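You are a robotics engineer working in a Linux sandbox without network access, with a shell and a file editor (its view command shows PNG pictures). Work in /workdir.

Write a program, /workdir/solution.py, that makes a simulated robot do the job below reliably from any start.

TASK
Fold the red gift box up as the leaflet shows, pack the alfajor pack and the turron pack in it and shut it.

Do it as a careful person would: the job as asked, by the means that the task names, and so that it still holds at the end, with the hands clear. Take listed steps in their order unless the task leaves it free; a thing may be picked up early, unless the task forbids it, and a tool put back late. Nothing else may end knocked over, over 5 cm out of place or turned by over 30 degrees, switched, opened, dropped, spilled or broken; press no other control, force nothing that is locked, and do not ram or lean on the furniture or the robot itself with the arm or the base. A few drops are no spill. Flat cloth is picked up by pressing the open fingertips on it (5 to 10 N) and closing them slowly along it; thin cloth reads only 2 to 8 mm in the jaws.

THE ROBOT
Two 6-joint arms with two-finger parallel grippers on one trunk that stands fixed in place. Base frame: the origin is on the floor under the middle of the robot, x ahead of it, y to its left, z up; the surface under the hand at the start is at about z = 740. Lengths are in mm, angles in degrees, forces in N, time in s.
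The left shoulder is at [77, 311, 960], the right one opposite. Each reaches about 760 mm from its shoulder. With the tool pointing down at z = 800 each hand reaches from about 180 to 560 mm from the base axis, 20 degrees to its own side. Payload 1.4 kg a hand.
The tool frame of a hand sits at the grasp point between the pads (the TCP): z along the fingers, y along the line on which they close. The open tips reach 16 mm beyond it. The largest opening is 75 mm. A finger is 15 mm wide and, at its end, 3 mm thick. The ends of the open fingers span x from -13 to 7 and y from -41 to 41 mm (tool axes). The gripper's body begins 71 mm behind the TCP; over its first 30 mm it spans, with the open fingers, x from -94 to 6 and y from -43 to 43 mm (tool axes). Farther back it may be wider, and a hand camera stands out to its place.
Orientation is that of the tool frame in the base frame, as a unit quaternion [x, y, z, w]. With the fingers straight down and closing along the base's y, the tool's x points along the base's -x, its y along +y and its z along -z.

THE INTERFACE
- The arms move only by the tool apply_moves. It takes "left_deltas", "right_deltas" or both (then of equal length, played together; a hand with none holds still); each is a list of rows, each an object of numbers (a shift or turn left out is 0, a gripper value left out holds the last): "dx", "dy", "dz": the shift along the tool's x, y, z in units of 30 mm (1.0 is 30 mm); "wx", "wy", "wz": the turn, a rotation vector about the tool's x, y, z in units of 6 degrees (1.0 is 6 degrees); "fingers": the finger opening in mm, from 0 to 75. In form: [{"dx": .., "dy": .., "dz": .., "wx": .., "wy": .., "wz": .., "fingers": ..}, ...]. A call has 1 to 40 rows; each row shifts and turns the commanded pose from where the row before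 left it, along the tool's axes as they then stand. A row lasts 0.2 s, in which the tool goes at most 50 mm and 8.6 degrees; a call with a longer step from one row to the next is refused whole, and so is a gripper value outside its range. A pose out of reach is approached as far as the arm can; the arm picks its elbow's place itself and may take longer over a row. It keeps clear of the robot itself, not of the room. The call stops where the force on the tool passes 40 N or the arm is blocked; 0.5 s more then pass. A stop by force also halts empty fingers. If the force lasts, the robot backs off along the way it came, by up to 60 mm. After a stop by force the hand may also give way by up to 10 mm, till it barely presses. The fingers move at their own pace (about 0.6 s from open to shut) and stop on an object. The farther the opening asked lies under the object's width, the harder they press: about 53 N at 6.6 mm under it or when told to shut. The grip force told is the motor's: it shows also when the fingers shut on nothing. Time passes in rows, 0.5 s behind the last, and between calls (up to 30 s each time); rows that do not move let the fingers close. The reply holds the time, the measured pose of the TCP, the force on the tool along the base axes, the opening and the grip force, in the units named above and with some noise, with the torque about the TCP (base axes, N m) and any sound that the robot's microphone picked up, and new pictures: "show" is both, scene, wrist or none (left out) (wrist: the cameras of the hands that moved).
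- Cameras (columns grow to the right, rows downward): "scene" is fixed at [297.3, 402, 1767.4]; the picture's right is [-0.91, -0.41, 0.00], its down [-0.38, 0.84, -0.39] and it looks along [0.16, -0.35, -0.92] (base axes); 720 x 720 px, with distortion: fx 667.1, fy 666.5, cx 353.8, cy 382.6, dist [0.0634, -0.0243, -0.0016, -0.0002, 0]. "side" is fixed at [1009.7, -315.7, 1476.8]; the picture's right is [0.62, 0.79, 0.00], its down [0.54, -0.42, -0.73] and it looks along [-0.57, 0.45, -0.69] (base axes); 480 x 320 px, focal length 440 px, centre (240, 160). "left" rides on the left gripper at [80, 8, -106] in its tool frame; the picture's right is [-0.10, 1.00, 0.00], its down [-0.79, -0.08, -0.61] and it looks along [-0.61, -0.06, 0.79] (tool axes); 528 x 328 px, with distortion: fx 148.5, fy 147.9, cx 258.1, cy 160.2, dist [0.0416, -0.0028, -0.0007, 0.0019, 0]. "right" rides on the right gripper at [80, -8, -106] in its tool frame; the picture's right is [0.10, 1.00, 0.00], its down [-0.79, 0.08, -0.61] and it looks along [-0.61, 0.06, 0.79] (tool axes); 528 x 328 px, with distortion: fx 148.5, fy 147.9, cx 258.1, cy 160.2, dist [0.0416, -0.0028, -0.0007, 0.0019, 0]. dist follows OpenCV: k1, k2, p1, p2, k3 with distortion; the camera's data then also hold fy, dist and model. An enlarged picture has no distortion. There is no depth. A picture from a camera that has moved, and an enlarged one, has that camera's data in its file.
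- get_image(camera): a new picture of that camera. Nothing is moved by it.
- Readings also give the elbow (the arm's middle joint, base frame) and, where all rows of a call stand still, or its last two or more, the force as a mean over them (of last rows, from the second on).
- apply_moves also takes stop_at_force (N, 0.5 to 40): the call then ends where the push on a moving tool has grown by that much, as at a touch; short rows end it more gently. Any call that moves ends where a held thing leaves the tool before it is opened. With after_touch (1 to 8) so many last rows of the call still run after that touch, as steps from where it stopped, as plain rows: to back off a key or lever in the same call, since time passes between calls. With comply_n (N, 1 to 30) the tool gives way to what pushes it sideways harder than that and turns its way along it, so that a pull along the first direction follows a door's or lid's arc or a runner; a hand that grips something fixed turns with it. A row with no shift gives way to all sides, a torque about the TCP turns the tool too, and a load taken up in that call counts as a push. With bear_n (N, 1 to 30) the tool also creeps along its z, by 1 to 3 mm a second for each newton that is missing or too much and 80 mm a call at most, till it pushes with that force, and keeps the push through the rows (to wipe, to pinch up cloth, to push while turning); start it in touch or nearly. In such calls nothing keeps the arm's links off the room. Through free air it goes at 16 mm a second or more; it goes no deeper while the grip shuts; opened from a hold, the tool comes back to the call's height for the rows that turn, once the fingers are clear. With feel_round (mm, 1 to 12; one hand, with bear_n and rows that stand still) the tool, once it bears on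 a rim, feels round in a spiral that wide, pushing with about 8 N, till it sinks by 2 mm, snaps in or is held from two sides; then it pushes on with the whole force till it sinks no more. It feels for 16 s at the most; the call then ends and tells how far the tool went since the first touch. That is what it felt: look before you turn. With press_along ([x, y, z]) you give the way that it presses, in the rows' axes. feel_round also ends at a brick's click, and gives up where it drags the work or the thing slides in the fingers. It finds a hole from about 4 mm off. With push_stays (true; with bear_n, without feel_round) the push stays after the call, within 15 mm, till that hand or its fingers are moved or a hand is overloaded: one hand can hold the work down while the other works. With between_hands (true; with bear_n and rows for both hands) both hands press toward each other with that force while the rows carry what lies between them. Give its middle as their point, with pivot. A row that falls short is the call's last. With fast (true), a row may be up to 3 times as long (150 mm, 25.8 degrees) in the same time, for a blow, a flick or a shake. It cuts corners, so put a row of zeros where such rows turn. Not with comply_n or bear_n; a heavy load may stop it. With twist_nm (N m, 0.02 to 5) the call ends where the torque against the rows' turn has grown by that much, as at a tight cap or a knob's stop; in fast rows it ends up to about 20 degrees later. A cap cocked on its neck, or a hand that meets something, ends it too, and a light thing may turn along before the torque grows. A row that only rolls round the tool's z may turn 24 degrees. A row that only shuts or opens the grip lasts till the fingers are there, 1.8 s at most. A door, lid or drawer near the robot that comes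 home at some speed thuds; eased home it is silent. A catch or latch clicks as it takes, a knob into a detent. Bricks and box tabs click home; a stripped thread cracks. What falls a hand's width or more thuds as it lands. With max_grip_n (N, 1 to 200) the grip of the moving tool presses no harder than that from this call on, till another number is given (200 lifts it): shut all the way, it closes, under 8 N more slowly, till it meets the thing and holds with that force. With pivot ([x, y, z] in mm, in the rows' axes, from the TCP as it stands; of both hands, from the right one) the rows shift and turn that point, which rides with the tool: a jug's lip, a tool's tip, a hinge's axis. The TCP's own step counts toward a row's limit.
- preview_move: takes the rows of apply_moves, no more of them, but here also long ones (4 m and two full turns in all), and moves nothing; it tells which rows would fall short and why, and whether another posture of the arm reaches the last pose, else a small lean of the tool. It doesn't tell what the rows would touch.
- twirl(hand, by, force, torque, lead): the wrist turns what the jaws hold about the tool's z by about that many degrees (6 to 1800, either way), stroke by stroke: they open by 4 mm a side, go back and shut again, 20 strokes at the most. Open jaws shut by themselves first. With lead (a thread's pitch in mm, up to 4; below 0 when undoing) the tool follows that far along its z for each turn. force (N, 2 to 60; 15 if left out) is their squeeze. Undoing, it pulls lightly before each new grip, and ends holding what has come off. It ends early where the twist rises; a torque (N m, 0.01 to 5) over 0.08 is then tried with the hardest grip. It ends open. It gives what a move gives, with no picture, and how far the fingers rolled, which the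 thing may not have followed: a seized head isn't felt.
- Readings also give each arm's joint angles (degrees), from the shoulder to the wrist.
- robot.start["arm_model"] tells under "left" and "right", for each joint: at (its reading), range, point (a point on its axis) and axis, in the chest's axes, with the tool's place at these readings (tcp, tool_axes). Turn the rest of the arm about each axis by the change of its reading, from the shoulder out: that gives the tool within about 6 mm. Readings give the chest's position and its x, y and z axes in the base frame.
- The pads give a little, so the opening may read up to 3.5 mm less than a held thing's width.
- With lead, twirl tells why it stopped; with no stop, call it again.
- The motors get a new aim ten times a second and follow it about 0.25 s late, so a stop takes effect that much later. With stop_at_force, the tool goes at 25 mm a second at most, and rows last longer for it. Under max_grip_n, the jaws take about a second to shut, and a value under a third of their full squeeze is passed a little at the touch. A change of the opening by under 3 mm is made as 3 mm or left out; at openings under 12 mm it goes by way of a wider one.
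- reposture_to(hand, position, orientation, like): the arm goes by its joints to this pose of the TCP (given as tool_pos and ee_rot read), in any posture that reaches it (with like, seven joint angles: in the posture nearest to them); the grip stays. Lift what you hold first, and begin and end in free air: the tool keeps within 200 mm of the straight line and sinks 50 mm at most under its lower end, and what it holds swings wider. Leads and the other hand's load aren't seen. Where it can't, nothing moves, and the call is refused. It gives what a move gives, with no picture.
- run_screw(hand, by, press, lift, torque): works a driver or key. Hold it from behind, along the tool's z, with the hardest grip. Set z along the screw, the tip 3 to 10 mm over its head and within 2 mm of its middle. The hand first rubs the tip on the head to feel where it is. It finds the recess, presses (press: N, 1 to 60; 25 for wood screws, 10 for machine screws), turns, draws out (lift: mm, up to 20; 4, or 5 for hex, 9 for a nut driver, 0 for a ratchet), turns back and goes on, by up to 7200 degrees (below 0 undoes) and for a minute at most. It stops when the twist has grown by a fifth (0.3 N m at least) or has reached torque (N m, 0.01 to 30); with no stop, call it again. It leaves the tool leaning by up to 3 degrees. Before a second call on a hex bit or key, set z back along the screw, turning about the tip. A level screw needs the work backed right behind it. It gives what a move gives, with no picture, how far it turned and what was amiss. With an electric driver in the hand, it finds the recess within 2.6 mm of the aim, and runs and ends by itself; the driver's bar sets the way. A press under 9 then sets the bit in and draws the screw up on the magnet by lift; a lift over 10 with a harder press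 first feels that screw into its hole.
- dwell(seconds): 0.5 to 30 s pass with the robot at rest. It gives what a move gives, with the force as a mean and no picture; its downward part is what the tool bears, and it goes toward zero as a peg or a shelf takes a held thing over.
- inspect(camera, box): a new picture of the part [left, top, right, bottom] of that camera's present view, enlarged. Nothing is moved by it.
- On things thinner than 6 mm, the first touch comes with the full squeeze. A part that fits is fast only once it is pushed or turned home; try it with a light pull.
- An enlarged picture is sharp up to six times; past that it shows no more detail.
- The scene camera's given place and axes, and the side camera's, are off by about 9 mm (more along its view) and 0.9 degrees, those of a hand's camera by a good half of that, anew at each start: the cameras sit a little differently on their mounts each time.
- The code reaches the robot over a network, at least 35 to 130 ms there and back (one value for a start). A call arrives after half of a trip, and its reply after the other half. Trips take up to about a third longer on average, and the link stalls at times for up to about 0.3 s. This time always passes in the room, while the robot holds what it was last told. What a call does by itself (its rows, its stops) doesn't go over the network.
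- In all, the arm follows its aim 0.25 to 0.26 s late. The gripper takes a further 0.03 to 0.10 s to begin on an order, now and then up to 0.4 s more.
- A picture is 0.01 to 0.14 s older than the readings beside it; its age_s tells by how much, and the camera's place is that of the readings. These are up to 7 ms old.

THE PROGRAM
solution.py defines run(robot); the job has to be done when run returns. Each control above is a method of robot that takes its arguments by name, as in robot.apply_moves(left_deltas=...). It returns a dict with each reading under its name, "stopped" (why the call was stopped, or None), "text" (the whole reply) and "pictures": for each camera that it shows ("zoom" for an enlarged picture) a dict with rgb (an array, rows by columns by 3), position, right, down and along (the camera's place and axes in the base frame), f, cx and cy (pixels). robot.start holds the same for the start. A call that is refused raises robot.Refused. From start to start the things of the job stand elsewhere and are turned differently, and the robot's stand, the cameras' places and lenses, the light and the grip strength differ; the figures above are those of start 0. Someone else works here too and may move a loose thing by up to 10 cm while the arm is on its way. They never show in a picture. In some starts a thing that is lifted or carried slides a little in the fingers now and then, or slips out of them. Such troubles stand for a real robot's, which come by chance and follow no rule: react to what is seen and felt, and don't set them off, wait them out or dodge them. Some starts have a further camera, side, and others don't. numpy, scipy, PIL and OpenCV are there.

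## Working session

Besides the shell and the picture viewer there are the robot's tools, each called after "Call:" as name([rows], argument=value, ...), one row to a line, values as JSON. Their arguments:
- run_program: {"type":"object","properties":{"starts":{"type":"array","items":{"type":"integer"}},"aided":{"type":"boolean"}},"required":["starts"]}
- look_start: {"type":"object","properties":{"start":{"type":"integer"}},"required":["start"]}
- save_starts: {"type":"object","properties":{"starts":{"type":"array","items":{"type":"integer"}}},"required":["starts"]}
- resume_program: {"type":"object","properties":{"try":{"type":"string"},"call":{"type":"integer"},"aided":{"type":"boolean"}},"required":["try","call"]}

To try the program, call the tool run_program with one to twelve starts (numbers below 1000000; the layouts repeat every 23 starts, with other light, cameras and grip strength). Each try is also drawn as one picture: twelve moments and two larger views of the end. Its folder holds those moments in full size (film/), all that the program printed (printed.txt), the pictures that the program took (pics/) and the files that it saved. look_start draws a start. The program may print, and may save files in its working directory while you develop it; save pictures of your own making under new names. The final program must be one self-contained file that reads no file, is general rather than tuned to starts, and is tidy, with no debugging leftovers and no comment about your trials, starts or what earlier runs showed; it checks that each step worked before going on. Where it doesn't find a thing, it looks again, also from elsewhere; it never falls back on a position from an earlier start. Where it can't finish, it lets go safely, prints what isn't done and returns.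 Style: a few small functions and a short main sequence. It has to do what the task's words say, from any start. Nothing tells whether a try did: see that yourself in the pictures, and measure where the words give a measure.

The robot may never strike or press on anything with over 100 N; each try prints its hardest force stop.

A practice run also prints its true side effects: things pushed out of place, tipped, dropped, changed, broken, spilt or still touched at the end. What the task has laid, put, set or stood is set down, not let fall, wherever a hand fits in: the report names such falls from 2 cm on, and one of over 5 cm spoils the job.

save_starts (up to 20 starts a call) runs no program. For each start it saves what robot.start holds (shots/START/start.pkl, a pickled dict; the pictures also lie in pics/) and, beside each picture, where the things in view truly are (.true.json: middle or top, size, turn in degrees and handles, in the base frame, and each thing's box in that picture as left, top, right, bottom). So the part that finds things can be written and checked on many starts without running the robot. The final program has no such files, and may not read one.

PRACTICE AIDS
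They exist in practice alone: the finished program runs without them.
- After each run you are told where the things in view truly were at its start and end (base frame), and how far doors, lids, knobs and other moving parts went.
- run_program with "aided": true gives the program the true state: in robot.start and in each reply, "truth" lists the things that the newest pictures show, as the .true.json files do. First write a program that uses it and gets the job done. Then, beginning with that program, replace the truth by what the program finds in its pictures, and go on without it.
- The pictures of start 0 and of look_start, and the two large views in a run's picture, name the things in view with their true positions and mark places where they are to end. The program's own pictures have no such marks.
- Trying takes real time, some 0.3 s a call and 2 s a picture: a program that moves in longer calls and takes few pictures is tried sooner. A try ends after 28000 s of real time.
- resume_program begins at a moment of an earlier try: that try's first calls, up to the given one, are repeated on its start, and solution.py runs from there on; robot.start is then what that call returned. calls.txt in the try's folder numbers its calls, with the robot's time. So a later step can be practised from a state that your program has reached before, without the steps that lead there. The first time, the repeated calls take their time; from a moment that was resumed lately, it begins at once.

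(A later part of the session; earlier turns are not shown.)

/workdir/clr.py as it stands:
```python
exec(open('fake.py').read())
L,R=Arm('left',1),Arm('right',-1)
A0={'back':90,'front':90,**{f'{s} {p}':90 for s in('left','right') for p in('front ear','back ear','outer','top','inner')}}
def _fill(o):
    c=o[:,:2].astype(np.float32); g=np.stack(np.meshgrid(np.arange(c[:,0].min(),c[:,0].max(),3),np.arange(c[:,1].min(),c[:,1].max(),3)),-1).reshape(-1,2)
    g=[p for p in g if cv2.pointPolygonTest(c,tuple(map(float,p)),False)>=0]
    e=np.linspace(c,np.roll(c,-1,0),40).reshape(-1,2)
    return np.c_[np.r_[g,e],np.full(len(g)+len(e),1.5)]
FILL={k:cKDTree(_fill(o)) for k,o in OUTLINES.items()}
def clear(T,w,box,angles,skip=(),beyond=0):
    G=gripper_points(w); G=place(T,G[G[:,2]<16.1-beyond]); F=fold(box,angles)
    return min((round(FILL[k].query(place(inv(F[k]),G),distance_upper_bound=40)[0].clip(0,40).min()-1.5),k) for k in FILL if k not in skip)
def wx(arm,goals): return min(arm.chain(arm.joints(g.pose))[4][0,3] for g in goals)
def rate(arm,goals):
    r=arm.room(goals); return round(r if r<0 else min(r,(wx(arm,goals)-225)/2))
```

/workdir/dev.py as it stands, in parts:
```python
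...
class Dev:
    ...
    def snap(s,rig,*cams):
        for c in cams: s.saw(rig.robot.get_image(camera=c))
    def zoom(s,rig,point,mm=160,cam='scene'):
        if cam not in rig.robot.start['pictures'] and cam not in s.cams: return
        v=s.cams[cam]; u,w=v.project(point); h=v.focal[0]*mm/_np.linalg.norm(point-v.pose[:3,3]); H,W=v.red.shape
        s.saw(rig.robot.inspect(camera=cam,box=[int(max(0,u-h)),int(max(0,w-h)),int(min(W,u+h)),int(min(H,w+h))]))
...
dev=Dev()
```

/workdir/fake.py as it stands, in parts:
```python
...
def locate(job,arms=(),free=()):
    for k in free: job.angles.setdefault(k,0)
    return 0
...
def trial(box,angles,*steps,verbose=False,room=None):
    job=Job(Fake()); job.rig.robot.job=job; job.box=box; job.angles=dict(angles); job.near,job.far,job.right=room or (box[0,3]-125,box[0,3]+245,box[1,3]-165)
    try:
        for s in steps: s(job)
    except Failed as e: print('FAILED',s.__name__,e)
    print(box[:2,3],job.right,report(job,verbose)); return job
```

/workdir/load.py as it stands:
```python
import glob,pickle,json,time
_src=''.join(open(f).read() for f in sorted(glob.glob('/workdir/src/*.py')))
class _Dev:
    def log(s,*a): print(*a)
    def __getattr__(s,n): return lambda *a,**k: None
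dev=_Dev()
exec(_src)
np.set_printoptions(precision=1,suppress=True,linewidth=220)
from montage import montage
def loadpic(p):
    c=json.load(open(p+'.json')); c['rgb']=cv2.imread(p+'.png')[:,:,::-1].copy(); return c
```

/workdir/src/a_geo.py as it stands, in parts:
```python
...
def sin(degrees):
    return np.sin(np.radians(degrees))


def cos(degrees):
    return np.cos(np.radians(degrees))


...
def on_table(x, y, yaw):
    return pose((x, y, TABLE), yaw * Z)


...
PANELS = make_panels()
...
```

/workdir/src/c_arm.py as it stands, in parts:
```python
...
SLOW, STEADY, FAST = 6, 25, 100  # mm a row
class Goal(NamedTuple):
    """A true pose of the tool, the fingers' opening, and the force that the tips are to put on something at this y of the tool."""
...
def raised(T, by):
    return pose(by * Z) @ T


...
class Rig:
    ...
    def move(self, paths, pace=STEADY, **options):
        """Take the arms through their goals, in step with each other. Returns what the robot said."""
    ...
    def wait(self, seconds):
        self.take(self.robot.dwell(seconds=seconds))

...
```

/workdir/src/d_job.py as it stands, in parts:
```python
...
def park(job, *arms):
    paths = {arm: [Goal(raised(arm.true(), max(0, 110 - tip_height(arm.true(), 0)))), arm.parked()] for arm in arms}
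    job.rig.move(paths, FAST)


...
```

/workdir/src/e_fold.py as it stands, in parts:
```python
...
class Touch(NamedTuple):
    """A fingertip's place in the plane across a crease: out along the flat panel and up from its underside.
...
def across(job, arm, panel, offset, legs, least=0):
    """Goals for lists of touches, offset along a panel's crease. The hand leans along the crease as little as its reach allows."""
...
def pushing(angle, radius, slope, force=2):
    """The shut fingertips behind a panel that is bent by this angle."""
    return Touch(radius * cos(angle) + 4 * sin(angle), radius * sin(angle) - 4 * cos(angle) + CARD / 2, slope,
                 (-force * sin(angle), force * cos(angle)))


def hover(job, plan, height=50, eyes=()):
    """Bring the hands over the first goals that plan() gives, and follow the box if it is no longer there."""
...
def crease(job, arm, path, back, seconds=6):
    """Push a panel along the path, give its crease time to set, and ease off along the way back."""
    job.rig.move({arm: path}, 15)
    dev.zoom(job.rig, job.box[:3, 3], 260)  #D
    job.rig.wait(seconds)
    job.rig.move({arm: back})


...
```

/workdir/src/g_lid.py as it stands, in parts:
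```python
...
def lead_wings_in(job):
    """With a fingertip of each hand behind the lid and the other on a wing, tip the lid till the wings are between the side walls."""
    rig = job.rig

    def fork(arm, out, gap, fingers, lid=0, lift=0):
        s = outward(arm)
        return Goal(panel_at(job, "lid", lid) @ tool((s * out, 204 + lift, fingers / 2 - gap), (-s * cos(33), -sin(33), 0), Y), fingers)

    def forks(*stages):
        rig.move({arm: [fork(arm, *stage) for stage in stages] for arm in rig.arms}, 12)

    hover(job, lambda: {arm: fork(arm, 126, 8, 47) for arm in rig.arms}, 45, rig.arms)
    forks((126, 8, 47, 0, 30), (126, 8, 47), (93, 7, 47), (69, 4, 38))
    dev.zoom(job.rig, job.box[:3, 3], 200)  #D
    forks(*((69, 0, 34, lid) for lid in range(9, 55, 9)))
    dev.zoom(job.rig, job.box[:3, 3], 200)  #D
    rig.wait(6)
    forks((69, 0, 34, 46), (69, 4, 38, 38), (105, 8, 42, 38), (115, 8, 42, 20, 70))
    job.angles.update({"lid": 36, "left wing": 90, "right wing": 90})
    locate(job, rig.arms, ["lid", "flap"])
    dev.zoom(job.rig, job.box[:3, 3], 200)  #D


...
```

```bash
cd /workdir; cat src/b_vis.py | cut -c1-220; cat dev.py build.py lg.sh ed.py montage.py fake.py
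```

```text
# ---------------------------------------------------------------- seeing

class View:
    """A picture with its camera's lens and stated pose."""

    def __init__(self, picture):
        self.rgb = cv2.GaussianBlur(np.asarray(picture["rgb"], np.float32), (0, 0), 0.6)
        r, g, b = np.moveaxis(self.rgb, 2, 0)
        self.red = (r - g) / (r + g + 20)
        self.warm = (r - b) / (r + b + 20)
        self.card = np.where(self.red > 0.28, 1.0, np.where(self.red > 0.03, -1.0, 0.0))  # 0 where the grey robot may hide it
        self.focal = np.array([picture["f"], picture.get("fy", picture["f"])])
        self.centre = np.array([picture["cx"], picture["cy"]])
        self.dist = picture.get("dist", np.zeros(5))
        self.pose = pose(picture["position"])
        self.pose[:3, :3] = Rotation.from_matrix(np.c_[picture["right"], picture["down"], picture["along"]]).as_matrix()

    def project(self, points):
        d = (np.asarray(points, float) - self.pose[:3, 3]) @ self.pose[:3, :3]
        x, y = np.moveaxis(d[..., :2] / np.maximum(d[..., 2:], 1), -1, 0)
        k1, k2, p1, p2, k3 = self.dist
        r2 = np.minimum(x * x + y * y, 6)
        k = 1 + k1 * r2 + k2 * r2 ** 2 + k3 * r2 ** 3
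        bent = [x * k + 2 * p1 * x * y + p2 * (r2 + 2 * x * x), y * k + p1 * (r2 + 2 * y * y) + 2 * p2 * x * y]
        return self.centre + self.focal * np.stack(bent, -1)

    def cover(self, frames):
        """The pixels that the card would cover."""
        mask = np.zeros(self.red.shape, np.float32)
        for name, outline in OUTLINES.items():
            ring = np.linspace(outline, np.roll(outline, -1, 0), 6, axis=1).reshape(-1, 3)
            pixels = np.clip(self.project(face(self, frames[name], ring)), -2000, 2000)
            cv2.fillPoly(mask, [np.int32(pixels * 16)], 1, shift=4)
        return mask


def sample(image, pixels):
    return map_coordinates(image, [pixels[..., 1], pixels[..., 0]], order=1, cval=np.nan)


def face(view, frame, points):
    """Points of a panel, on the face that the camera sees."""
    normal = frame[:3, 2]
    return place(frame, points) + normal * CARD / 2 * np.sign((view.pose[:3, 3] - place(frame, points[0])) @ normal)


def rim_points(outline, spacing=5):
    """Points along a panel's edges, each with the way along the edge and the way out of the panel."""
    rows = []
    for a, b in zip(outline, np.roll(outline, -1, 0)):
        along, out = unit(b - a), np.cross(unit(b - a), Z)
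        out *= np.sign(out @ (a - outline.mean(0)))
        rows += [(a + along * s, along, out) for s in np.arange(3, np.linalg.norm(b - a) - 2.9, spacing)]
    return np.array(rows)


RIMS = {name: rim_points(outline) for name, outline in OUTLINES.items()}


def rim_pixels(view, frames, shift=None):
    """The picture's places of all rim points; shift moves them a millimetre along (1) or out of (2) their edge."""
    return view.project(np.concatenate(
        [face(view, frames[name], rim[:, 0] + (rim[:, shift] if shift else 0)) for name, rim in RIMS.items()]))


def find_edges(view, frames, reach):
    """For the rim points on the card's silhouette: where red ends, looking across the edge by reach pixels."""
    at = rim_pixels(view, frames)
    across = (rim_pixels(view, frames, 1) - at)[:, ::-1] * (1, -1)
    across /= np.linalg.norm(across, axis=1, keepdims=True) + 1e-9
    across *= np.sign(((rim_pixels(view, frames, 2) - at) * across).sum(1, keepdims=True))
    cover = view.cover(frames)
    free = (sample(cover, at + 2.5 * across) < 0.2) & (sample(cover, at + 5 * across) < 0.2)
    offsets = np.arange(-reach - 2, reach + 2.1, 0.5)
    line = at[:, None] + offsets[:, None] * across[:, None]
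    red, warm = sample(view.red, line), sample(view.warm, line)
    drop = np.nan_to_num(red[:, :-8] - red[:, 8:]) * (red[:, :-8] > 0.25) * (red[:, 8:] < 0.25) * (warm[:, 8:] > 0.06)
    window = drop.argmax(1)[:, None] + np.arange(8)
    slope = np.take_along_axis(np.nan_to_num(red[:, :-1] - red[:, 1:]), window, 1).clip(1e-4) ** 2
    found = ((offsets[window] + 0.25) * slope).sum(1) / slope.sum(1)
    return at + found[:, None] * across, across, free & (drop.max(1) > 0.15)


def fit_edges(views, model, x, spread, reaches=(14, 7, 3, 2)):
    """Adjust x, held near its start by spread, till the card's outline fits the views.

    model(x) gives the panels' frames and may set the views' poses. Returns x and the edge points that fit in each view.
    """
    def misses(x):
        frames = model(x)
        return [((rim_pixels(view, frames) - at) * across).sum(1)[ok] for view, (at, across, ok) in zip(views, edges)]

    start = np.array(x, float)
    for reach in reaches:
        frames = model(x)
        edges = [find_edges(view, frames, reach) for view in views]
        soft = reach / 5

        def cost(x):
            miss = np.concatenate(misses(x))
            return np.r_[np.sign(miss) * soft * np.sqrt(np.log1p((miss / soft) ** 2)), (x - start) / spread]

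        x = least_squares(cost, x, x_scale=spread, max_nfev=12).x
    return x, [int((abs(miss) < 1).sum()) for miss in misses(x)]


GRID = 4.0
PLAN = np.stack(np.meshgrid(np.arange(0, 1000, GRID), np.arange(-600, 700, GRID), indexing="ij"), -1)


def from_above(view, image, height=0):
    """The image laid out over PLAN, at a height above the table."""
    return sample(image, view.project(np.dstack([PLAN, np.full(PLAN.shape[:2], TABLE + height)])))


def best_match(evidence, outlines_at, yaws):
    """The pose on the table at which some outlines hold the most evidence; outlines_at(yaw) gives them about the origin."""
    best = (-np.inf, None)
    for yaw in yaws:
        shape = np.zeros((201, 201), np.float32)
        for outline in outlines_at(yaw):
            cv2.fillPoly(shape, [np.int32(outline[:, 1::-1] / GRID + 100.5)], 1)
        score = fftconvolve(evidence, shape[::-1, ::-1], "same")
        if score.max() > best[0]:
            best = (score.max(), on_table(*PLAN[np.unravel_index(score.argmax(), score.shape)], yaw))
    return best[1]


def match_box(view, near, angles, yaws):
    """Roughly where the box stands, from the red that a view shows; near is a first guess, for the perspective."""
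    def outlines_at(yaw):
        frames, eye = fold(on_table(*near[:2, 3], yaw), angles), view.pose[:3, 3]
        rays = [place(frames[name], outline) - eye for name, outline in OUTLINES.items()]
        return [eye + ray * (TABLE - eye[2]) / ray[:, 2:] - near[:3, 3] for ray in rays]

    return best_match(np.nan_to_num(from_above(view, view.card)), outlines_at, yaws)


def match_angles(views, box, angles, free):
    """Roughly how far the free creases are bent, from the red that the views show."""
    def merit(name, angle):
        frames = fold(box, {**angles, name: angle})
        return sum((view.cover(frames) * view.card).sum() for view in views) - 2 * abs(angle - angles.get(name, 0))

    for name in free:
        angles = {**angles, name: max(range(0, 121, 4), key=lambda angle: merit(name, angle))}
    return angles


def find_blank(view):
    """The flat blank's pose as this view has it, and the camera's true pose beside it."""
    box = match_box(view, on_table(0, 0, 0), {}, range(0, 360, 4))
    frames, stated = fold(box, {}), view.pose

    def model(x):
        view.pose = stated @ pose(x[:3], x[3:])
        return frames

    _, (points,) = fit_edges([view], model, np.zeros(6), np.array([30, 30, 30, 6, 6, 6]))
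    seen, view.pose = view.pose, stated
    return (box, seen) if points > 80 else (None, None)


def free_room(view, box):
    """The bare table round the flat blank: its near edge (x), its far end (x) and its right end (y)."""
    card = from_above(view, view.cover(fold(box, {}))) > 0
    beside = cv2.dilate(np.uint8(card), np.ones((15, 15))).astype(bool) & ~card
    red, warm = from_above(view, view.red), from_above(view, view.warm)
    other = (abs(red - np.nanmedian(red[beside])) > 0.07) | (abs(warm - np.nanmedian(warm[beside])) > 0.09)
    other = cv2.morphologyEx(np.uint8(other & ~card), cv2.MORPH_OPEN, np.ones((3, 3)))
    xs, ys = PLAN[:, 0, 0], PLAN[0, :, 1]
    x, y, _ = place(box, (0, 50, 0))
    near = max(xs[(xs < x) & (other[:, abs(ys - y + 100) < 300].mean(1) > 0.35)], default=x - 200)
    far = min(xs[(xs > x + 150) & (other[:, abs(ys - y - 50) < 200].mean(1) > 0.08)], default=x + 250)
    right = max(ys[(ys < y - 150) & (other[(xs > near + 30) & (xs < far - 50)].sum(0) > 5)], default=y - 250)
    return near, far, right


def draw_label(ground, bars, rings=()):
    """A pack's top, a pixel to the millimetre, with its print as bars (two corners and a colour) and rings."""
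    def pixel(x, y):
        return int(4 * x + 210), int(4 * y + 96)

    label = np.full((192, 420, 3), ground, np.float32)
    for a, b, colour in bars:
        cv2.rectangle(label, pixel(*a), pixel(*b), colour, -1)
    for ring in rings:
        cv2.circle(label, pixel(*ring), 37, (205, 198, 197), -1)
        cv2.circle(label, pixel(*ring), 37, (170, 115, 65), 7)
    return cv2.GaussianBlur(cv2.resize(label, (105, 48), interpolation=cv2.INTER_AREA), (0, 0), 1)


LABELS = {
    "alfajor": draw_label((200, 187, 165), [((-46, 6.5), (45, 17.7), (160, 138, 115)), ((26, -17), (46, -10), (160, 140, 118))],
                          [(x, -9.5) for x in (-36.3, -14, 8.5)]),
    "turron": draw_label((65, 25, 90), [((-46, 4.4), (45, 19.4), (115, 75, 112)), ((25.5, -17.4), (46.7, -11), (115, 75, 112)),
                                        ((-46, -19.9), (19.3, -0.4), (178, 125, 62))]),
}


def match_label(view, name, near, reach, yaws, grid=1):
    """How well a pack's label matches at best, and its pose there: in the plane of near, within reach of it, turned by one of the yaws."""
    label = cv2.resize(LABELS[name], None, fx=1 / grid, fy=1 / grid, interpolation=cv2.INTER_AREA)
    steps = np.arange(-reach - 60, reach + 60.1, grid)
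    pixels = np.float32(view.project(place(near, np.stack(np.meshgrid(steps, steps, [0]), -1)[:, :, 0])))
    flat = cv2.remap(view.rgb, pixels, None, cv2.INTER_LINEAR)
    flat += np.random.default_rng(0).normal(0, 2, flat.shape)  # so that blank places match nothing
    middle, best = (len(steps) - 1) / 2, (-1, near)
    for yaw in yaws:
        turned = cv2.warpAffine(flat, cv2.getRotationMatrix2D((middle, middle), yaw, 1), flat.shape[:2], borderMode=cv2.BORDER_REFLECT)
        _, score, _, corner = cv2.minMaxLoc(cv2.matchTemplate(turned, label, cv2.TM_CCOEFF_NORMED))
        if score > best[0]:
            shift = grid * (corner + (np.array(label.shape[1::-1]) - 1) / 2 - middle)
            best = (score, near @ pose(turn=yaw * Z) @ pose((*shift, 0)))
    return best


def find_label(view, name, near, reach):
    """The match and the pose of a pack's top, at any turn, lying on the board or on the table."""
    _, rough = match_label(view, name, near, reach, range(0, 360, 6), 2)
    return max((match_label(view, name, raised(rough, TABLE + top - rough[2, 3]), 20, range(-5, 6)) for top in (28, 20)), key=lambda fit: fit[0])
# dev-only helper, pasted in front of the program by build.py
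import json as _json, pickle as _pickle, time as _time, numpy as _np
_np.set_printoptions(precision=1,suppress=True,linewidth=220)
def short(k): return k.replace(' wall','').replace('wall ','').replace('left ','L').replace('right ','R').replace('front ear','Fe').replace('back ear','Be').replace('lid wing','wing').replace('tuck ','')
class Dev:
    def __init__(s):
        s.f=open('log.txt','w'); s.calls=0; s.truth={}; s.clock=0; s.n=0; s.retry=RETRY
    def log(s,*a): print(f'[{s.calls} {s.clock:.0f}s]',*a,file=s.f,flush=True)
    def wrap(s,robot):
        class W:
            start=robot.start; Refused=robot.Refused
            def __getattr__(w,n):
                def f(**kw):
                    r=getattr(robot,n)(**kw); s.calls+=1; s.clock=r.get('clock',s.clock)
                    for t in r.get('truth') or []: s.truth[t['name'].replace('red gift box ','')]=dict(t,call=s.calls)
                    for l in r['text'].split('\n'):
                        if any(k in l for k in('short','stopped','sound','click','heard','thud')): s.log('!!',l[:230])
                    return r
                return f
        return W()
    def moved(s,rig,paths,reply):
        for arm in paths:
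            T=arm.true(force=arm.force); g=paths[arm][-1].pose
            s.log('   ',arm.name[0].upper(),'tip',place(T,(1,0,16)),'off',place(T,(1,0,16))-place(g,(1,0,16)),'F',arm.force,'w',arm.opening)
    def saw(s,reply):
        T={k:t for k,t in s.truth.items() if t['call']==s.calls}
        if T and any(abs(t.get('now',0))>0.9 for t in T.values()):
            b=T.get('red gift box')
            s.log('    truth',(b['centre'],b['yaw'],b['tilt']) if b else '',' '.join(f"{short(k)}={t['now']:.0f}" for k,t in sorted(T.items()) if abs(t.get('now',0))>1.9))
    def snap(s,rig,*cams):
        for c in cams: s.saw(rig.robot.get_image(camera=c))
    def zoom(s,rig,point,mm=160,cam='scene'):
        if cam not in rig.robot.start['pictures'] and cam not in s.cams: return
        v=s.cams[cam]; u,w=v.project(point); h=v.focal[0]*mm/_np.linalg.norm(point-v.pose[:3,3]); H,W=v.red.shape
        s.saw(rig.robot.inspect(camera=cam,box=[int(max(0,u-h)),int(max(0,w-h)),int(min(W,u+h)),int(min(H,w+h))]))
    def save(s,name,job):
        rig=job.rig
        st=dict(calls=s.calls,name=name,scene=rig.scene_pose,arms=[{k:v for k,v in vars(a).items()} for a in rig.arms],job={k:v for k,v in vars(job).items() if k!='rig'},
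                cams={k:{a:b for a,b in vars(v).items() if a not in('rgb','red','warm','card')}|{'shape':v.red.shape} for k,v in s.cams.items()})
        _pickle.dump(st,open(f'state_{name}.pkl','wb')); s.log('=== state before',name,'call',s.calls)
    def begin(s,job,steps):
        rig=job.rig; r=rig.robot.start
        s.cams={k:View(p) for k,p in (r.get('pictures') or {}).items() if k in('scene','side')}
        first=0
        if r['clock']>1:
            key=_np.r_[r['left_tool_pos'],r['right_tool_pos']]
            st=min((_pickle.loads(b) for b in STATES),key=lambda t:_np.linalg.norm(_np.r_[t['arms'][0]['read'][:3,3],t['arms'][1]['read'][:3,3]]-key))
            rig.scene_pose=st['scene']; s.calls=st['calls']
            for a,d in zip(rig.arms,st['arms']):
                vars(a).update(d)
                if 'drops' in d: a.drop=_np.median(a.__dict__.pop('drops') or [0])
            vars(job).update(st['job']); first=[n for n,_ in steps].index(FIRST or st['name'])
            for k,d in st['cams'].items():
                v=View.__new__(View); vars(v).update(d); v.red=_np.zeros(d['shape']); s.cams[k]=v
        last=[n for n,_ in steps].index(LAST)+1 if LAST else len(steps)
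        return steps[first:last]
dev=Dev()
"""build.py [final] [last=<step name>] [state.pkl ...]"""
import sys,glob
args=sys.argv[1:]
src=''.join(open(f).read() for f in sorted(glob.glob('src/*.py')))
if 'final' in args:
    out=''.join(l for l in src.splitlines(True) if not l.rstrip().endswith('#D'))
else:
    last=next((a[5:] for a in args if a.startswith('last=')),None)
    states=[open(a,'rb').read() for a in args if a.endswith('.pkl')]
    retry=next((a[6:] for a in args if a.startswith('retry=')),'loosen_front loosen_flap')
    if retry=='all': retry=' '.join(l[4:].split('(')[0] for l in src.splitlines() if l.startswith('def '))
    first=next((a[6:] for a in args if a.startswith('first=')),None)
    out=f'FIRST={first!r}\n'+f'RETRY={retry!r}\nLAST={last!r}\nSTATES={states!r}\n'+open('dev.py').read()+src
open('solution.py','w').write(out); compile(out,'solution.py','exec'); print(len(out.splitlines()),'lines')
#!/bin/bash
# lg.sh [grep-v pattern]: log of the newest run dir
d=$(ls -d /workdir/runs/* | tail -1); echo $d $(date +%T); grep -v -E "${1:-^$}" $d/log.txt | cut -c1-230 | sed -E "s/  */ /g; s/ (LBe|LFe|RBe|RFe|Linner|Louter|Ltop|Rinner|Router|Rtop|back|front)=(8[7-9]|9[0-2])${KEEP}//g"
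def sub(f,a,b):
    f=f if '/' in f or f.endswith('.py') else [x for x in __import__('glob').glob('/workdir/src/*.py') if x.split('/')[-1][0]==f][0]
    s=open(f).read(); assert s.count(a)==1,(f,a,s.count(a)); open(f,'w').write(s.replace(a,b))
import sys, cv2, numpy as np
def montage(files, out, cols, w=None, labels=None):
    ims=[cv2.imread(f) if isinstance(f,str) else f for f in files]
    if w: ims=[cv2.resize(i,(w,int(i.shape[0]*w/i.shape[1])),interpolation=cv2.INTER_AREA if w<i.shape[1] else cv2.INTER_CUBIC) for i in ims]
    H=max(i.shape[0] for i in ims); W=max(i.shape[1] for i in ims)
    rows=(len(ims)+cols-1)//cols
    M=np.zeros((rows*H,cols*W,3),np.uint8)
    for k,i in enumerate(ims):
        i=i.copy()
        if labels: cv2.putText(i,str(labels[k]),(4,16),0,0.5,(0,255,255),1)
        M[k//cols*H:k//cols*H+i.shape[0],k%cols*W:k%cols*W+i.shape[1]]=i
    cv2.imwrite(out,M)
if __name__=='__main__':
    out,cols,w=sys.argv[1],int(sys.argv[2]),int(sys.argv[3])
    montage(sys.argv[4:],out,cols,w,[f.split('/')[-1][:-4] for f in sys.argv[4:]])
# offline dry run: ideal robot; per call: joint room, wrist x, wrist gap, gripper gap, lowest body point, panels touched
exec(open('load.py').read())
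from scipy.spatial import cKDTree
def _box(x0,x1,y0,y1,z0,z1,d=5):
    g=np.stack(np.meshgrid(*[np.linspace(a,b,max(2,int(abs(b-a)/d)+1)) for a,b in((x0,x1),(y0,y1),(z0,z1))],indexing='ij'),-1)
    m=np.ones(g.shape[:3],bool); m[1:-1,1:-1,1:-1]=False; return g[m]
_BODY=np.concatenate([_box(-95,7,-47,47,-86,-60),_box(75,101,-21,21,-134,-106),_box(-14,75,-4,4,-128,-120),
    np.array([(-44+30*cos(a),30*sin(a),z) for a in range(0,360,12) for z in range(-170,-86,6)])])
_ZS=np.arange(16,-60,-3.)
_FING=np.array([(x,y,z) for z in _ZS for x in np.linspace(np.interp(-z,(-16,35,50),(-5,-50,-95)),7,int(4+(16-z)/4)) for y in(0,np.interp(-z,(-16,10,50),(2.5,7.5,27)))])
def gripper_points(w):
    F=_FING.copy(); F[:,1]=np.minimum(47,F[:,1]+w/2); return np.concatenate([F,F*(1,-1,1),_BODY])
_SPH=np.array([(cos(a)*cos(b),sin(a)*cos(b),sin(b)) for a in range(0,360,15) for b in range(-75,76,15)])
class Fake:
    class Refused(Exception): pass
    def __init__(s):
        s.T={}; s.w={'left':75,'right':75}; s.track=[]; s.t=0; s.n=0
        for h,sd in(('left',1),('right',-1)): s.T[h]=Arm(h,sd).parked().pose
        s.start=s.reply()
    def reply(s):
        r=dict(text='click',stopped=None,clock=s.t)
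        for h in s.T:
            r[h+'_tool_pos']=s.T[h][:3,3]; r[h+'_ee_rot']=Rotation.from_matrix(s.T[h][:3,:3]).as_quat(); r[h+'_contact_force']=[0,0,0]; r[h+'_gripper_width']=max(s.w[h],s.held); r[h+'_grasp_force']=0
        return r
    held=2
    def apply_moves(s,fast=False,**kw):
        import inspect
        rows={h:kw[h+'_deltas'] for h in s.T if h+'_deltas' in kw}; s.n+=1
        who='/'.join(f.function for f in inspect.stack()[2:5][::-1] if f.function not in('trial','<module>'))+':'+''.join(h[0] for h in rows)
        for i in range(len(next(iter(rows.values())))):
            for h,R in rows.items():
                g=lambda *k: np.array([R[i].get(a,0) for a in k]); d,t=g('dx','dy','dz')*30,g('wx','wy','wz')*6
                assert np.linalg.norm(d)<(150 if fast else 50) and np.linalg.norm(t)<(25.8 if fast else 8.6),(d,t)
                T0=s.T[h]; s.T[h]=s.T[h]@pose(d,t); s.w[h]=R[i].get('fingers',s.w[h]) if kw.get('max_grip_n',200)>15 else max(R[i].get('fingers',s.w[h]),s.hold(h))
            s.t+=.2; s.track.append((s.n,who,dict(s.T),dict(s.w),s.job.box,dict(s.job.angles)))
        s.t+=.5; return s.reply()
    def hold(s,h): return min(s.w[h],66)
    def dwell(s,seconds): s.t+=seconds; return s.reply()
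def locate(job,arms=(),free=()):
    for k in free: job.angles.setdefault(k,0)
    return 0
dev.log=lambda *a:None
_press=press
def press(job,goals,height=CARD):
    d={a:a.drop for a in goals}; _press(job,goals,height)
    for a in goals: a.drop=0
def touched(P,box,angles):
    out=set()
    for name,F in fold(box,angles).items():
        if name is None: continue
        q=place(inv(F),P); q=q[abs(q[:,2]-1.5)<3]; c=OUTLINES[name][:,:2].astype(np.float32)
        q=q[(q[:,:2]>c.min(0)).all(1)&(q[:,:2]<c.max(0)).all(1)]
        if any(cv2.pointPolygonTest(c,(float(x),float(y)),False)>0 for x,y,_ in q): out.add(''.join(w[0] for w in name.split()[:-1]).upper()+name.split()[-1])
    return out
def report(job,verbose=False):
    F=job.rig.robot; out={}; hits={}; names={}; last=None
    for n,who,T1,w,box,angles in F.track:
      for k in((.33,.67,1) if verbose and last else(1,)):
        T={h:last[h]@pose(*[k*v for v in step(last[h],T1[h])]) if last else T1[h] for h in T1}
        W={};G={};A={}
        for a in job.rig.arms:
            q=a.joints(T[a.name]); fr=a.chain(q); W[a.name]=np.linspace(fr[3][:3,3],fr[4][:3,3],5); G[a.name]=place(T[a.name],gripper_points(w[a.name]))
            A[a.name]=(np.concatenate([W[a.name][::2],np.linspace(fr[2][:3,3],fr[3][:3,3],6)])[:,None]+42*_SPH).reshape(-1,3)
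        row=[min(np.minimum(a.joints(T[a.name])-LIMITS[0],LIMITS[1]-a.joints(T[a.name])).min() for a in job.rig.arms),
             min(W[h][-1,0] for h in W),min(G[h][G[h][:,2]<930][:,0].min(initial=300) for h in W),np.linalg.norm(W['left'][:,None]-W['right'][None],axis=2).min(),
             min(99,cKDTree(np.r_[G['left'][::3],A['left']]).query(np.r_[G['right'][::3],A['right']],distance_upper_bound=99)[0].min()),min(G[h][2*len(_FING):,2].min() for h in W)-TABLE]
        out[n]=np.minimum(out.get(n,1e9),row); names[n]=who
        if verbose:
            for h in W:
                if h[0] in who.split(':')[1]: hits.setdefault(n,set()).update(h[0]+'.'+x for x in touched(np.r_[G[h][np.r_[_FING[:,2],_FING[:,2],_BODY[:,2]]<0],A[h]],box,angles))
      last=T1
    if verbose:
        for n,r in out.items():
            if verbose>1 or hits.get(n) or (r<(8,200,145,150,12,8)).any(): print('   ',n,names[n],r.round().astype(int),*sorted(hits.get(n,())))
    A=np.array(list(out.values())); return f'room,wristx,gripx,wristgap,gripgap,bodyz {A.min(0).round().astype(int)} at {np.array(list(out))[A.argmin(0)]} t={F.t:.0f}'
def trial(box,angles,*steps,verbose=False,room=None):
    job=Job(Fake()); job.rig.robot.job=job; job.box=box; job.angles=dict(angles); job.near,job.far,job.right=room or (box[0,3]-125,box[0,3]+245,box[1,3]-165)
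    try:
        for s in steps: s(job)
    except Failed as e: print('FAILED',s.__name__,e)
    print(box[:2,3],job.right,report(job,verbose)); return job
```

Call:
resume_program(try="046_start6", call=343, aided=true)

```text
start 6: the program ran to its end; ended at 555 s after 31 calls; force stops 0; side effects: none; picture: runs/047_start6/film.png
truly, at the start (base frame, mm): red gift box middle [442.0, 113.0, 741.0], turned -122.0 degrees; alfajor pack middle [537.0, -306.0, 758.0], turned 93.0 degrees; red gift box inside top [445.0, 111.0, 743.0], turned -122.0 degrees; turron pack middle [447.0, -311.0, 758.0], turned 93.0 degrees; red gift box left front ear middle [427.0, 260.0, 741.0], turned to -0.0 degrees (shut 90.0, open 0.0); sweets board middle [492.0, -308.0, 744.0], turned 93.0 degrees; red gift box front wall middle [365.0, 161.0, 741.0], turned to 0.0 degrees (shut 90.0, open 0.0); red gift box left inner wall middle [546.0, 281.0, 741.0], turned to 0.0 degrees (shut 90.0, open 0.0); red gift box left wall top middle [528.0, 251.0, 741.0], turned to 0.0 degrees (shut 90.0, open 0.0); red gift box left outer wall middle [509.0, 220.0, 741.0], turned to -0.0 degrees (shut 90.0, open 0.0)
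truly, at the end (base frame, mm): red gift box middle [360.0, 120.0, 741.0], turned -42.0 degrees; alfajor pack middle [335.0, 141.0, 753.0], turned -132.0 degrees; red gift box inside top [362.0, 123.0, 743.0], turned -42.0 degrees; turron pack middle [386.0, 100.0, 753.0], turned -132.0 degrees; red gift box left lid wing middle [303.0, 185.0, 847.0], turned to 82.7 degrees (shut 90.0, open 0.0); red gift box left wall top middle [292.0, 180.0, 806.0], turned to 91.4 degrees (shut 90.0, open 0.0); sweets board middle [492.0, -308.0, 744.0], turned 93.0 degrees; red gift box left outer wall middle [290.0, 183.0, 774.0], turned to 89.6 degrees (shut 90.0, open 0.0); red gift box left inner wall middle [295.0, 178.0, 774.0], turned to 87.9 degrees (shut 90.0, open 0.0); red gift box left front ear middle [270.0, 156.0, 773.0], turned to 89.5 degrees (shut 90.0, open 0.0); red gift box lid middle [381.0, 144.0, 858.0], turned to 25.7 degrees (shut 90.0, open 0.0); red gift box tuck flap middle [344.0, 103.0, 906.0], turned to 69.3 degrees (shut 90.0, open 0.0); red gift box back wall middle [398.0, 164.0, 774.0], turned to 91.2 degrees (shut 90.0, open 0.0)
truly, parts that move: red gift box left front ear turns from 90 (shut) to 0 (open) degrees: -0 at the start, -0 to 89.5 on the way, 89.5 at the end; red gift box front wall turns from 90 (shut) to 0 (open) degrees: 0 at the start, 0 to 90.1 on the way, 90.1 at the end; red gift box left inner wall turns from 90 (shut) to 0 (open) degrees: 0 at the start, 0 to 87.9 on the way, 87.9 at the end; red gift box left wall top turns from 90 (shut) to 0 (open) degrees: 0 at the start, 0 to 91.5 on the way, 91.4 at the end; red gift box left outer wall turns from 90 (shut) to 0 (open) degrees: -0 at the start, -0 to 89.6 on the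 way, 89.6 at the end; red gift box right lid wing turns from 90 (shut) to 0 (open) degrees: -1.3 at the start, -1.3 to 122.9 on the way, 83.4 at the end; red gift box tuck flap turns from 90 (shut) to 0 (open) degrees: 56.6 at the start, 56.1 to 126.8 on the way, 69.3 at the end; red gift box right wall top turns from 90 (shut) to 0 (open) degrees: 87 at the start, 86.9 to 87 on the way, 86.9 at the end
```

```bash
cd /workdir; ./lg.sh; ls runs/047_start6/pics | tail -40; python3 montage.py v/m.png 3 500 $(ls runs/047_start6/pics/*zoom.png | tail -6)
```

```text
/workdir/runs/047_start6 00:20:53
[344 0s] === state before lead_wings_in call 344
[345 512s] L tip [443.3 250.7 932.6] off [-0.9 1.7 1.1] F [0. 0.7 0.4] w 47.3
[345 512s] R tip [473.4 0. 934.1] off [0.9 1.4 2.6] F [0.6 1. 0.9] w 47.3
[346 512s] truth ([424.0, 136.0, 741.0], -84.0, 0) Lwing=61 Rwing=58 flap=56
[346 512s] scene fit [418.3 124.1] -86.3 [212, 204] {'lid': 0}
[347 512s] truth ([424.0, 136.0, 741.0], -84.0, 0) Lwing=61 Rwing=58 flap=56
[348 512s] truth ([424.0, 136.0, 741.0], -84.0, 0) Lwing=61 Rwing=58 flap=56
[348 512s] hand fit [415.7 125.4] -85.5 386 {'lid': 0}
[349 516s] L tip [455.5 202.3 884. ] off [-0.1 4.4 -2.5] F [-0.8 2.2 -1.4] w 38.1
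[349 516s] R tip [464.4 57.2 884.3] off [-2.1 -3. -2.2] F [-1.7 -2.5 0.2] w 38.1
[350 516s] truth ([425.0, 134.0, 741.0], -84.0, 0) Lwing=104 Rwing=116 flap=56
[351 519s] L tip [399.4 197. 844. ] off [3.7 3.9 3. ] F [1.8 1.5 1.9] w 34.3
[351 519s] R tip [407.4 54.1 841.4] off [ 0.8 -1.4 0.3] F [-0.1 -0.6 0.6] w 34.3
[352 519s] truth ([416.0, 131.0, 742.0], -84.0, 0) Lwing=107 lid=48 Rwing=123 flap=56
[354 530s] L tip [402.5 240.8 943.5] off [-1.1 1. -0.1] F [-0.7 -1.3 -0.6] w 42.5
[354 530s] R tip [421.4 12.3 942.2] off [-0.4 1.7 -1.3] F [-0.4 -0.4 -0.6] w 42.2
[355 530s] truth ([415.0, 130.0, 741.0], -85.0, 0) Lwing=84 lid=28 Rwing=84 flap=56
[355 530s] scene fit [409.3 119.1] -87.0 [254, 200] {'lid': 116, 'flap': 56}
[356 530s] truth ([415.0, 130.0, 741.0], -85.0, 0) Lwing=84 lid=28 Rwing=84 flap=56
[357 530s] truth ([415.0, 130.0, 741.0], -85.0, 0) Lwing=84 lid=28 Rwing=84 flap=56
[357 530s] hand fit [409.4 117.3] -86.8 190 {'lid': 139, 'flap': 56}
[358 530s] truth ([415.0, 130.0, 741.0], -85.0, 0) Lwing=84 lid=28 Rwing=84 flap=56
[358 530s] === state before shut_lid call 358
[359 533s] L tip [434.1 166.9 928.5] off [-0.7 0.1 1.4] F [0.2 0.4 1. ] w 0.0
[359 533s] R tip [371.9 80.2 961.6] off [-0.9 -0. 2.4] F [0. 1.1 0.2] w 0.0
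[360 533s] truth ([415.0, 130.0, 741.0], -85.0, 0) Lwing=84 lid=28 Rwing=84 flap=56
[360 533s] scene fit [409.2 119.4] -87.3 [150, 0] {'lid': 133}
[361 533s] truth ([415.0, 130.0, 741.0], -85.0, 0) Lwing=84 lid=28 Rwing=84 flap=56
[362 533s] truth ([415.0, 130.0, 741.0], -85.0, 0) Lwing=84 lid=28 Rwing=84 flap=56
[362 533s] hand fit [410.9 120.5] -87.2 182 {'lid': 131}
[363 536s] L tip [402.1 170. 874.3] off [-1.6 1.7 -1.2] F [1.8 0.1 1.3] w 0.0
[363 536s] R tip [351.1 85.3 898.4] off [4.4 3. 3.5] F [0.2 0.5 1.3] w 0.0
[364 536s] truth ([392.0, 133.0, 741.0], -74.0, 0) Lwing=84 lid=29 Rwing=85 flap=74
[365 538s] R tip [376. 86.9 854.4] off [2.1 3.2 5.3] F [-2.3 0.4 2.1] w 0.0
[366 538s] truth ([395.0, 134.0, 741.0], -71.0, 0) Lwing=84 lid=28 Rwing=85 flap=127
[367 540s] R tip [361.6 79.8 819.7] off [ 3.8 -3.1 1.5] F [-1.2 -2.8 0.7] w 0.0
[367 540s] L tip [385.6 171. 836. ] off [ 6.7 4. -1.5] F [1.4 2.5 1.8] w 0.0
[368 540s] truth ([373.0, 131.0, 741.0], -48.0, 0) Lwing=84 lid=28 Rwing=85 flap=122
[369 542s] R tip [324.2 62.3 862.9] off [-0.6 1.3 -0.4] F [-0.1 0.9 -0.1] w 0.0
[370 543s] L tip [378.6 175.1 806.2] off [ 4.8 8.3 -4. ] F [1.7 1.7 3.5] w 0.0
[371 543s] truth ([360.0, 121.0, 741.0], -42.0, 0) Lwing=83 lid=26 Rwing=84 flap=72
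[373 553s] L tip [374.4 169.9 889.7] off [ 0.6 3.1 -0.5] F [ 0.2 0.1 -1.1] w 0.0
[374 555s] L tip [225.5 481. 964.8] off [-4.5 1. -0.2] F [-0.3 0.2 -0.9] w 0.0
[374 555s] R tip [ 233. -478.9 967.2] off [3. 1.1 2.2] F [ 1.9 -1. 0.2] w 0.0
[375 555s] truth ([360.0, 120.0, 741.0], -42.0, 0) Lwing=83 lid=26 flap=69
[375 555s] scene fit [354. 109.9] -43.7 [34, 226] {'lid': 84}
[375 555s] === state before end call 375
401_scene.json
401_scene.png
402_left.json
402_left.png
403_right.json
403_right.png
405_zoom.json
405_zoom.png
407_zoom.json
407_zoom.png
410_scene.json
410_scene.png
411_left.json
411_left.png
412_right.json
412_right.png
413_zoom.json
413_zoom.png
415_scene.json
415_scene.png
416_left.json
416_left.png
417_right.json
417_right.png
419_zoom.json
419_zoom.png
421_zoom.json
421_zoom.png
423_zoom.json
423_zoom.png
426_zoom.json
426_zoom.png
430_scene.json
430_scene.png
```

View /workdir/v/m.png

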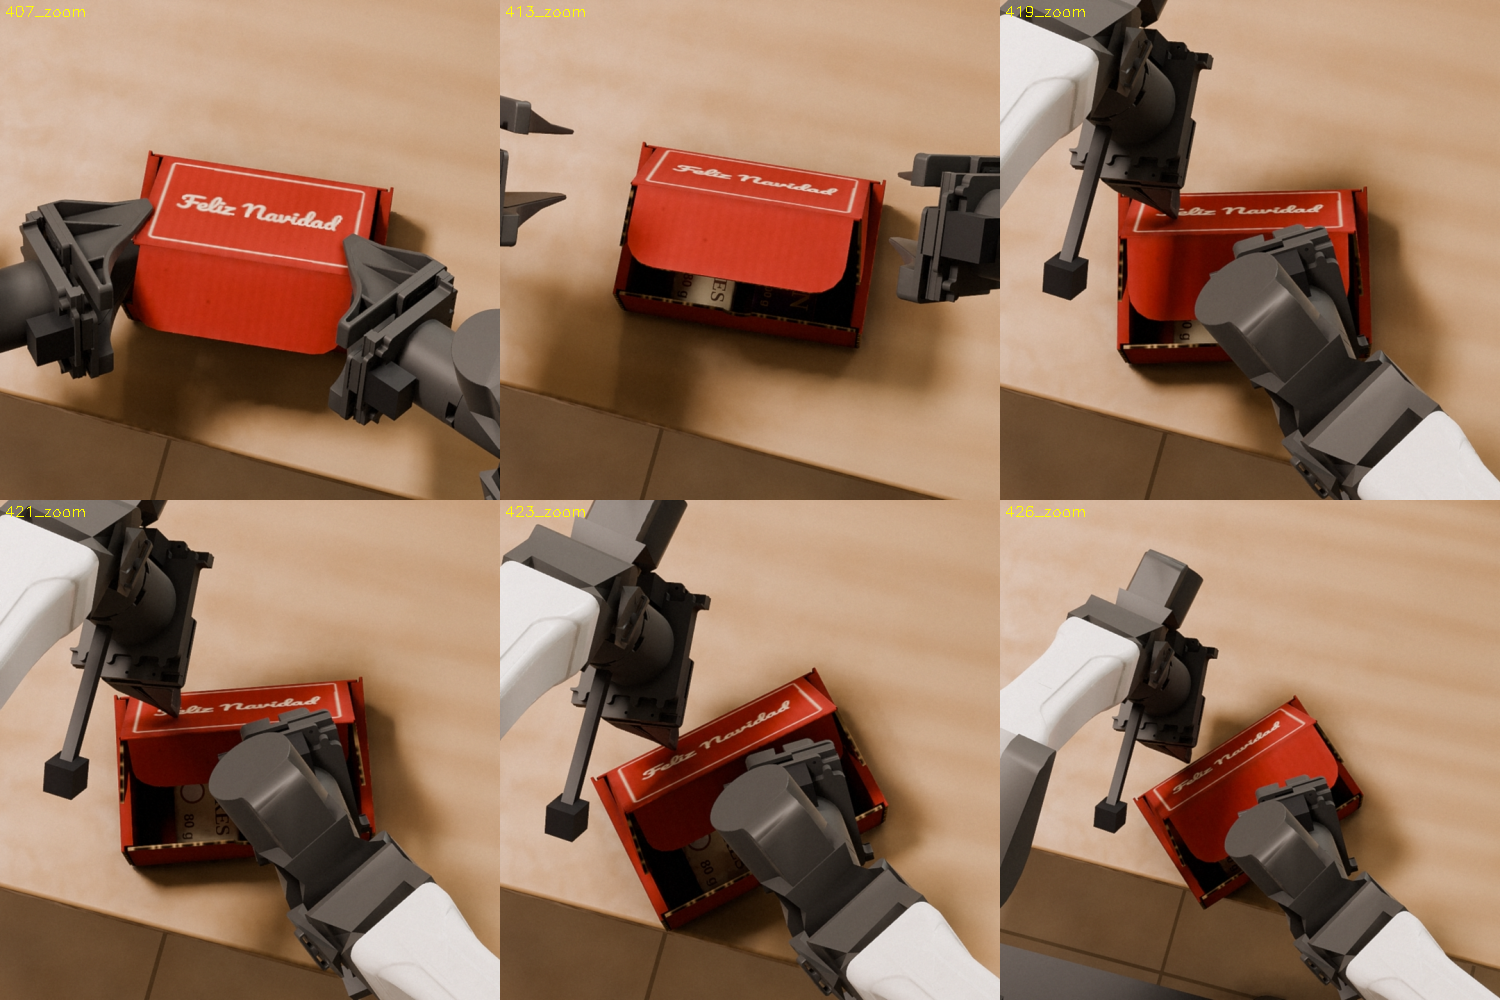

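```bash
cd /workdir
cat t20.py; python3 - <<'E'
s=open('/workdir/src/g_lid.py').read()
i=s.index('    job.angles.update({"lid": 36')
s=s[:i]+'''    job.angles.update({"lid": 29, "left wing": 85, "right wing": 85})
    job.loose = []
    locate(job, rig.arms)
    dev.zoom(job.rig, job.box[:3, 3], 200)  #D


def shut_lid(job):
    """One fingertip bends the flap in while the other, behind the lid, brings that down and at last presses it home."""
    arm = job.rig.left
    job.angles["lid"], job.loose = 29, []  #D

    def fork(lid, flap, reach):
        behind = pushing(lid, 80, 0)
        ahead = np.array(pushing(lid + flap, reach, 0)[:2]) + 114.8 * np.array([cos(lid), sin(lid)])
        rise, run = ahead - behind[:2]
        span = np.hypot(rise, run) - 4
        return Touch(*ahead, max(0, np.degrees(np.arctan2(-rise, run))), (0, 0), span, -span / 2 - 2)

    def on_lid(lid, fingers, force):
        return pushing(lid, 80, 6, force)._replace(fingers=fingers, aside=fingers / 2 + 2)

    def plan():
        return across(job, arm, "lid", 0, [
            [fork(29, 45, 40), *(fork(29, flap, 40) for flap in (60, 75, 90, 105, 120))],
            [fork(38, 120, 40), fork(46, 120, 40), fork(54, 120, 40), fork(61, 118, 38), fork(67, 114, 31), fork(74, 108, 23)],
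            [on_lid(75, 46, 3), on_lid(75, 75, 3), on_lid(84, 75, 4), on_lid(92, 75, 9)]])

    park(job, job.rig.right)
    hover(job, lambda: {arm: plan()[0][0]}, 30, [arm])
    bend, tuck, shut = plan()
    job.rig.move({arm: bend}, 10)
    dev.zoom(job.rig, job.box[:3, 3], 200)  #D
    job.rig.move({arm: tuck[:3]}, SLOW)
    dev.zoom(job.rig, job.box[:3, 3], 200)  #D
    job.rig.move({arm: tuck[3:]}, SLOW)
    dev.zoom(job.rig, job.box[:3, 3], 200)  #D
    crease(job, arm, shut, [Goal(raised(shut[-1].pose, by)) for by in (6, 60)], 8)
    job.angles.update(lid=90, flap=90)
    dev.snap(job.rig, "left")  #D
    park(job, arm)
    locate(job)
    dev.zoom(job.rig, job.box[:3, 3], 200)  #D
    job.rig.wait(10)  #D
    dev.zoom(job.rig, job.box[:3, 3], 200)  #D
'''
open('/workdir/src/g_lid.py','w').write(s)
E
cat > t21.py <<'E'
exec(open('fake.py').read())
A={k:90 for k in PANELS if k not in('floor','lid','flap') and 'wing' not in k}
for x,y,yaw in((409,118,-87),(400,110,-80),(440,140,-83)):
    trial(on_table(x,y,yaw),{**A,'lid':29,'flap':56,'left wing':85,'right wing':85},shut_lid,verbose=2)
E
python3 t21.py
```

```text
exec(open('clr.py').read())
for y in(115,140):
    j=trial(on_table(412,y,-83),{**A0,'flap':58},fold_wings,lead_wings_in,shut_lid,verbose=1,room=(300,700,-240))
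    1 shut_lid/park:r [  12  259  300 1029   99  301]
    2 shut_lid/hover:l [  8 259 300 645  99 285]
    3 shut_lid:l [ 12 259 300 644  99 206] l.flap
    4 shut_lid:l [ 12 259 293 624  99 147] l.flap l.lid
    5 shut_lid:l [ 12 259 284 622  99 131] l.flap
    6 shut_lid/crease:l [ 12 259 283 634  99 128] l.flap
    7 shut_lid/crease:l [ 12 259 285 633  99 131] l.flap
    8 shut_lid/park:l [ 12 259 294 633  99 192]
[409. 118.] -47.0 room,wristx,gripx,wristgap,gripgap,bodyz [  8 259 283 622  99 128] at [2 1 6 5 1 6] t=33
    1 shut_lid/park:r [  12  259  300 1029   99  301]
    2 shut_lid/hover:l [  4 259 300 635  99 285]
    3 shut_lid:l [ 12 259 300 633  99 206] l.flap
    4 shut_lid:l [ 12 259 285 603  99 147] l.flap l.lid
    5 shut_lid:l [ 12 259 268 599  99 131] l.flap
    6 shut_lid/crease:l [ 12 259 273 613  99 128] l.flap
    7 shut_lid/crease:l [ 12 259 275 615  99 131] l.flap
    8 shut_lid/park:l [ 12 259 284 615  99 192]
[400. 110.] -55.0 room,wristx,gripx,wristgap,gripgap,bodyz [  4 259 268 599  99 128] at [2 1 5 5 1 6] t=33
    1 shut_lid/park:r [  12  259  300 1029   99  301]
    2 shut_lid/hover:l [  5 259 300 674  99 285]
    3 shut_lid:l [ 12 259 300 670  99 206] l.flap
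    4 shut_lid:l [ 12 259 300 641  99 147] l.flap l.lid
    5 shut_lid:l [ 12 259 300 637  99 131] l.flap
    6 shut_lid/crease:l [ 12 259 300 651  99 127] l.flap
    7 shut_lid/crease:l [ 12 259 300 652  99 131] l.flap
    8 shut_lid/park:l [ 12 259 300 652  99 192]
[440. 140.] -25.0 room,wristx,gripx,wristgap,gripgap,bodyz [  5 259 300 637  99 127] at [2 8 1 5 1 6] t=33
```

```bash
cd /workdir; python3 build.py first=shut_lid runs/047_start6/state_shut_lid.pkl; grep -n "^35[5-8]" runs/047_start6/calls.txt | cut -c1-150
```

```text
1413 lines
355:355 530.4 s get_image
356:356 530.5 s get_image
357:357 530.8 s inspect
358:358 532.8 s apply_moves
```

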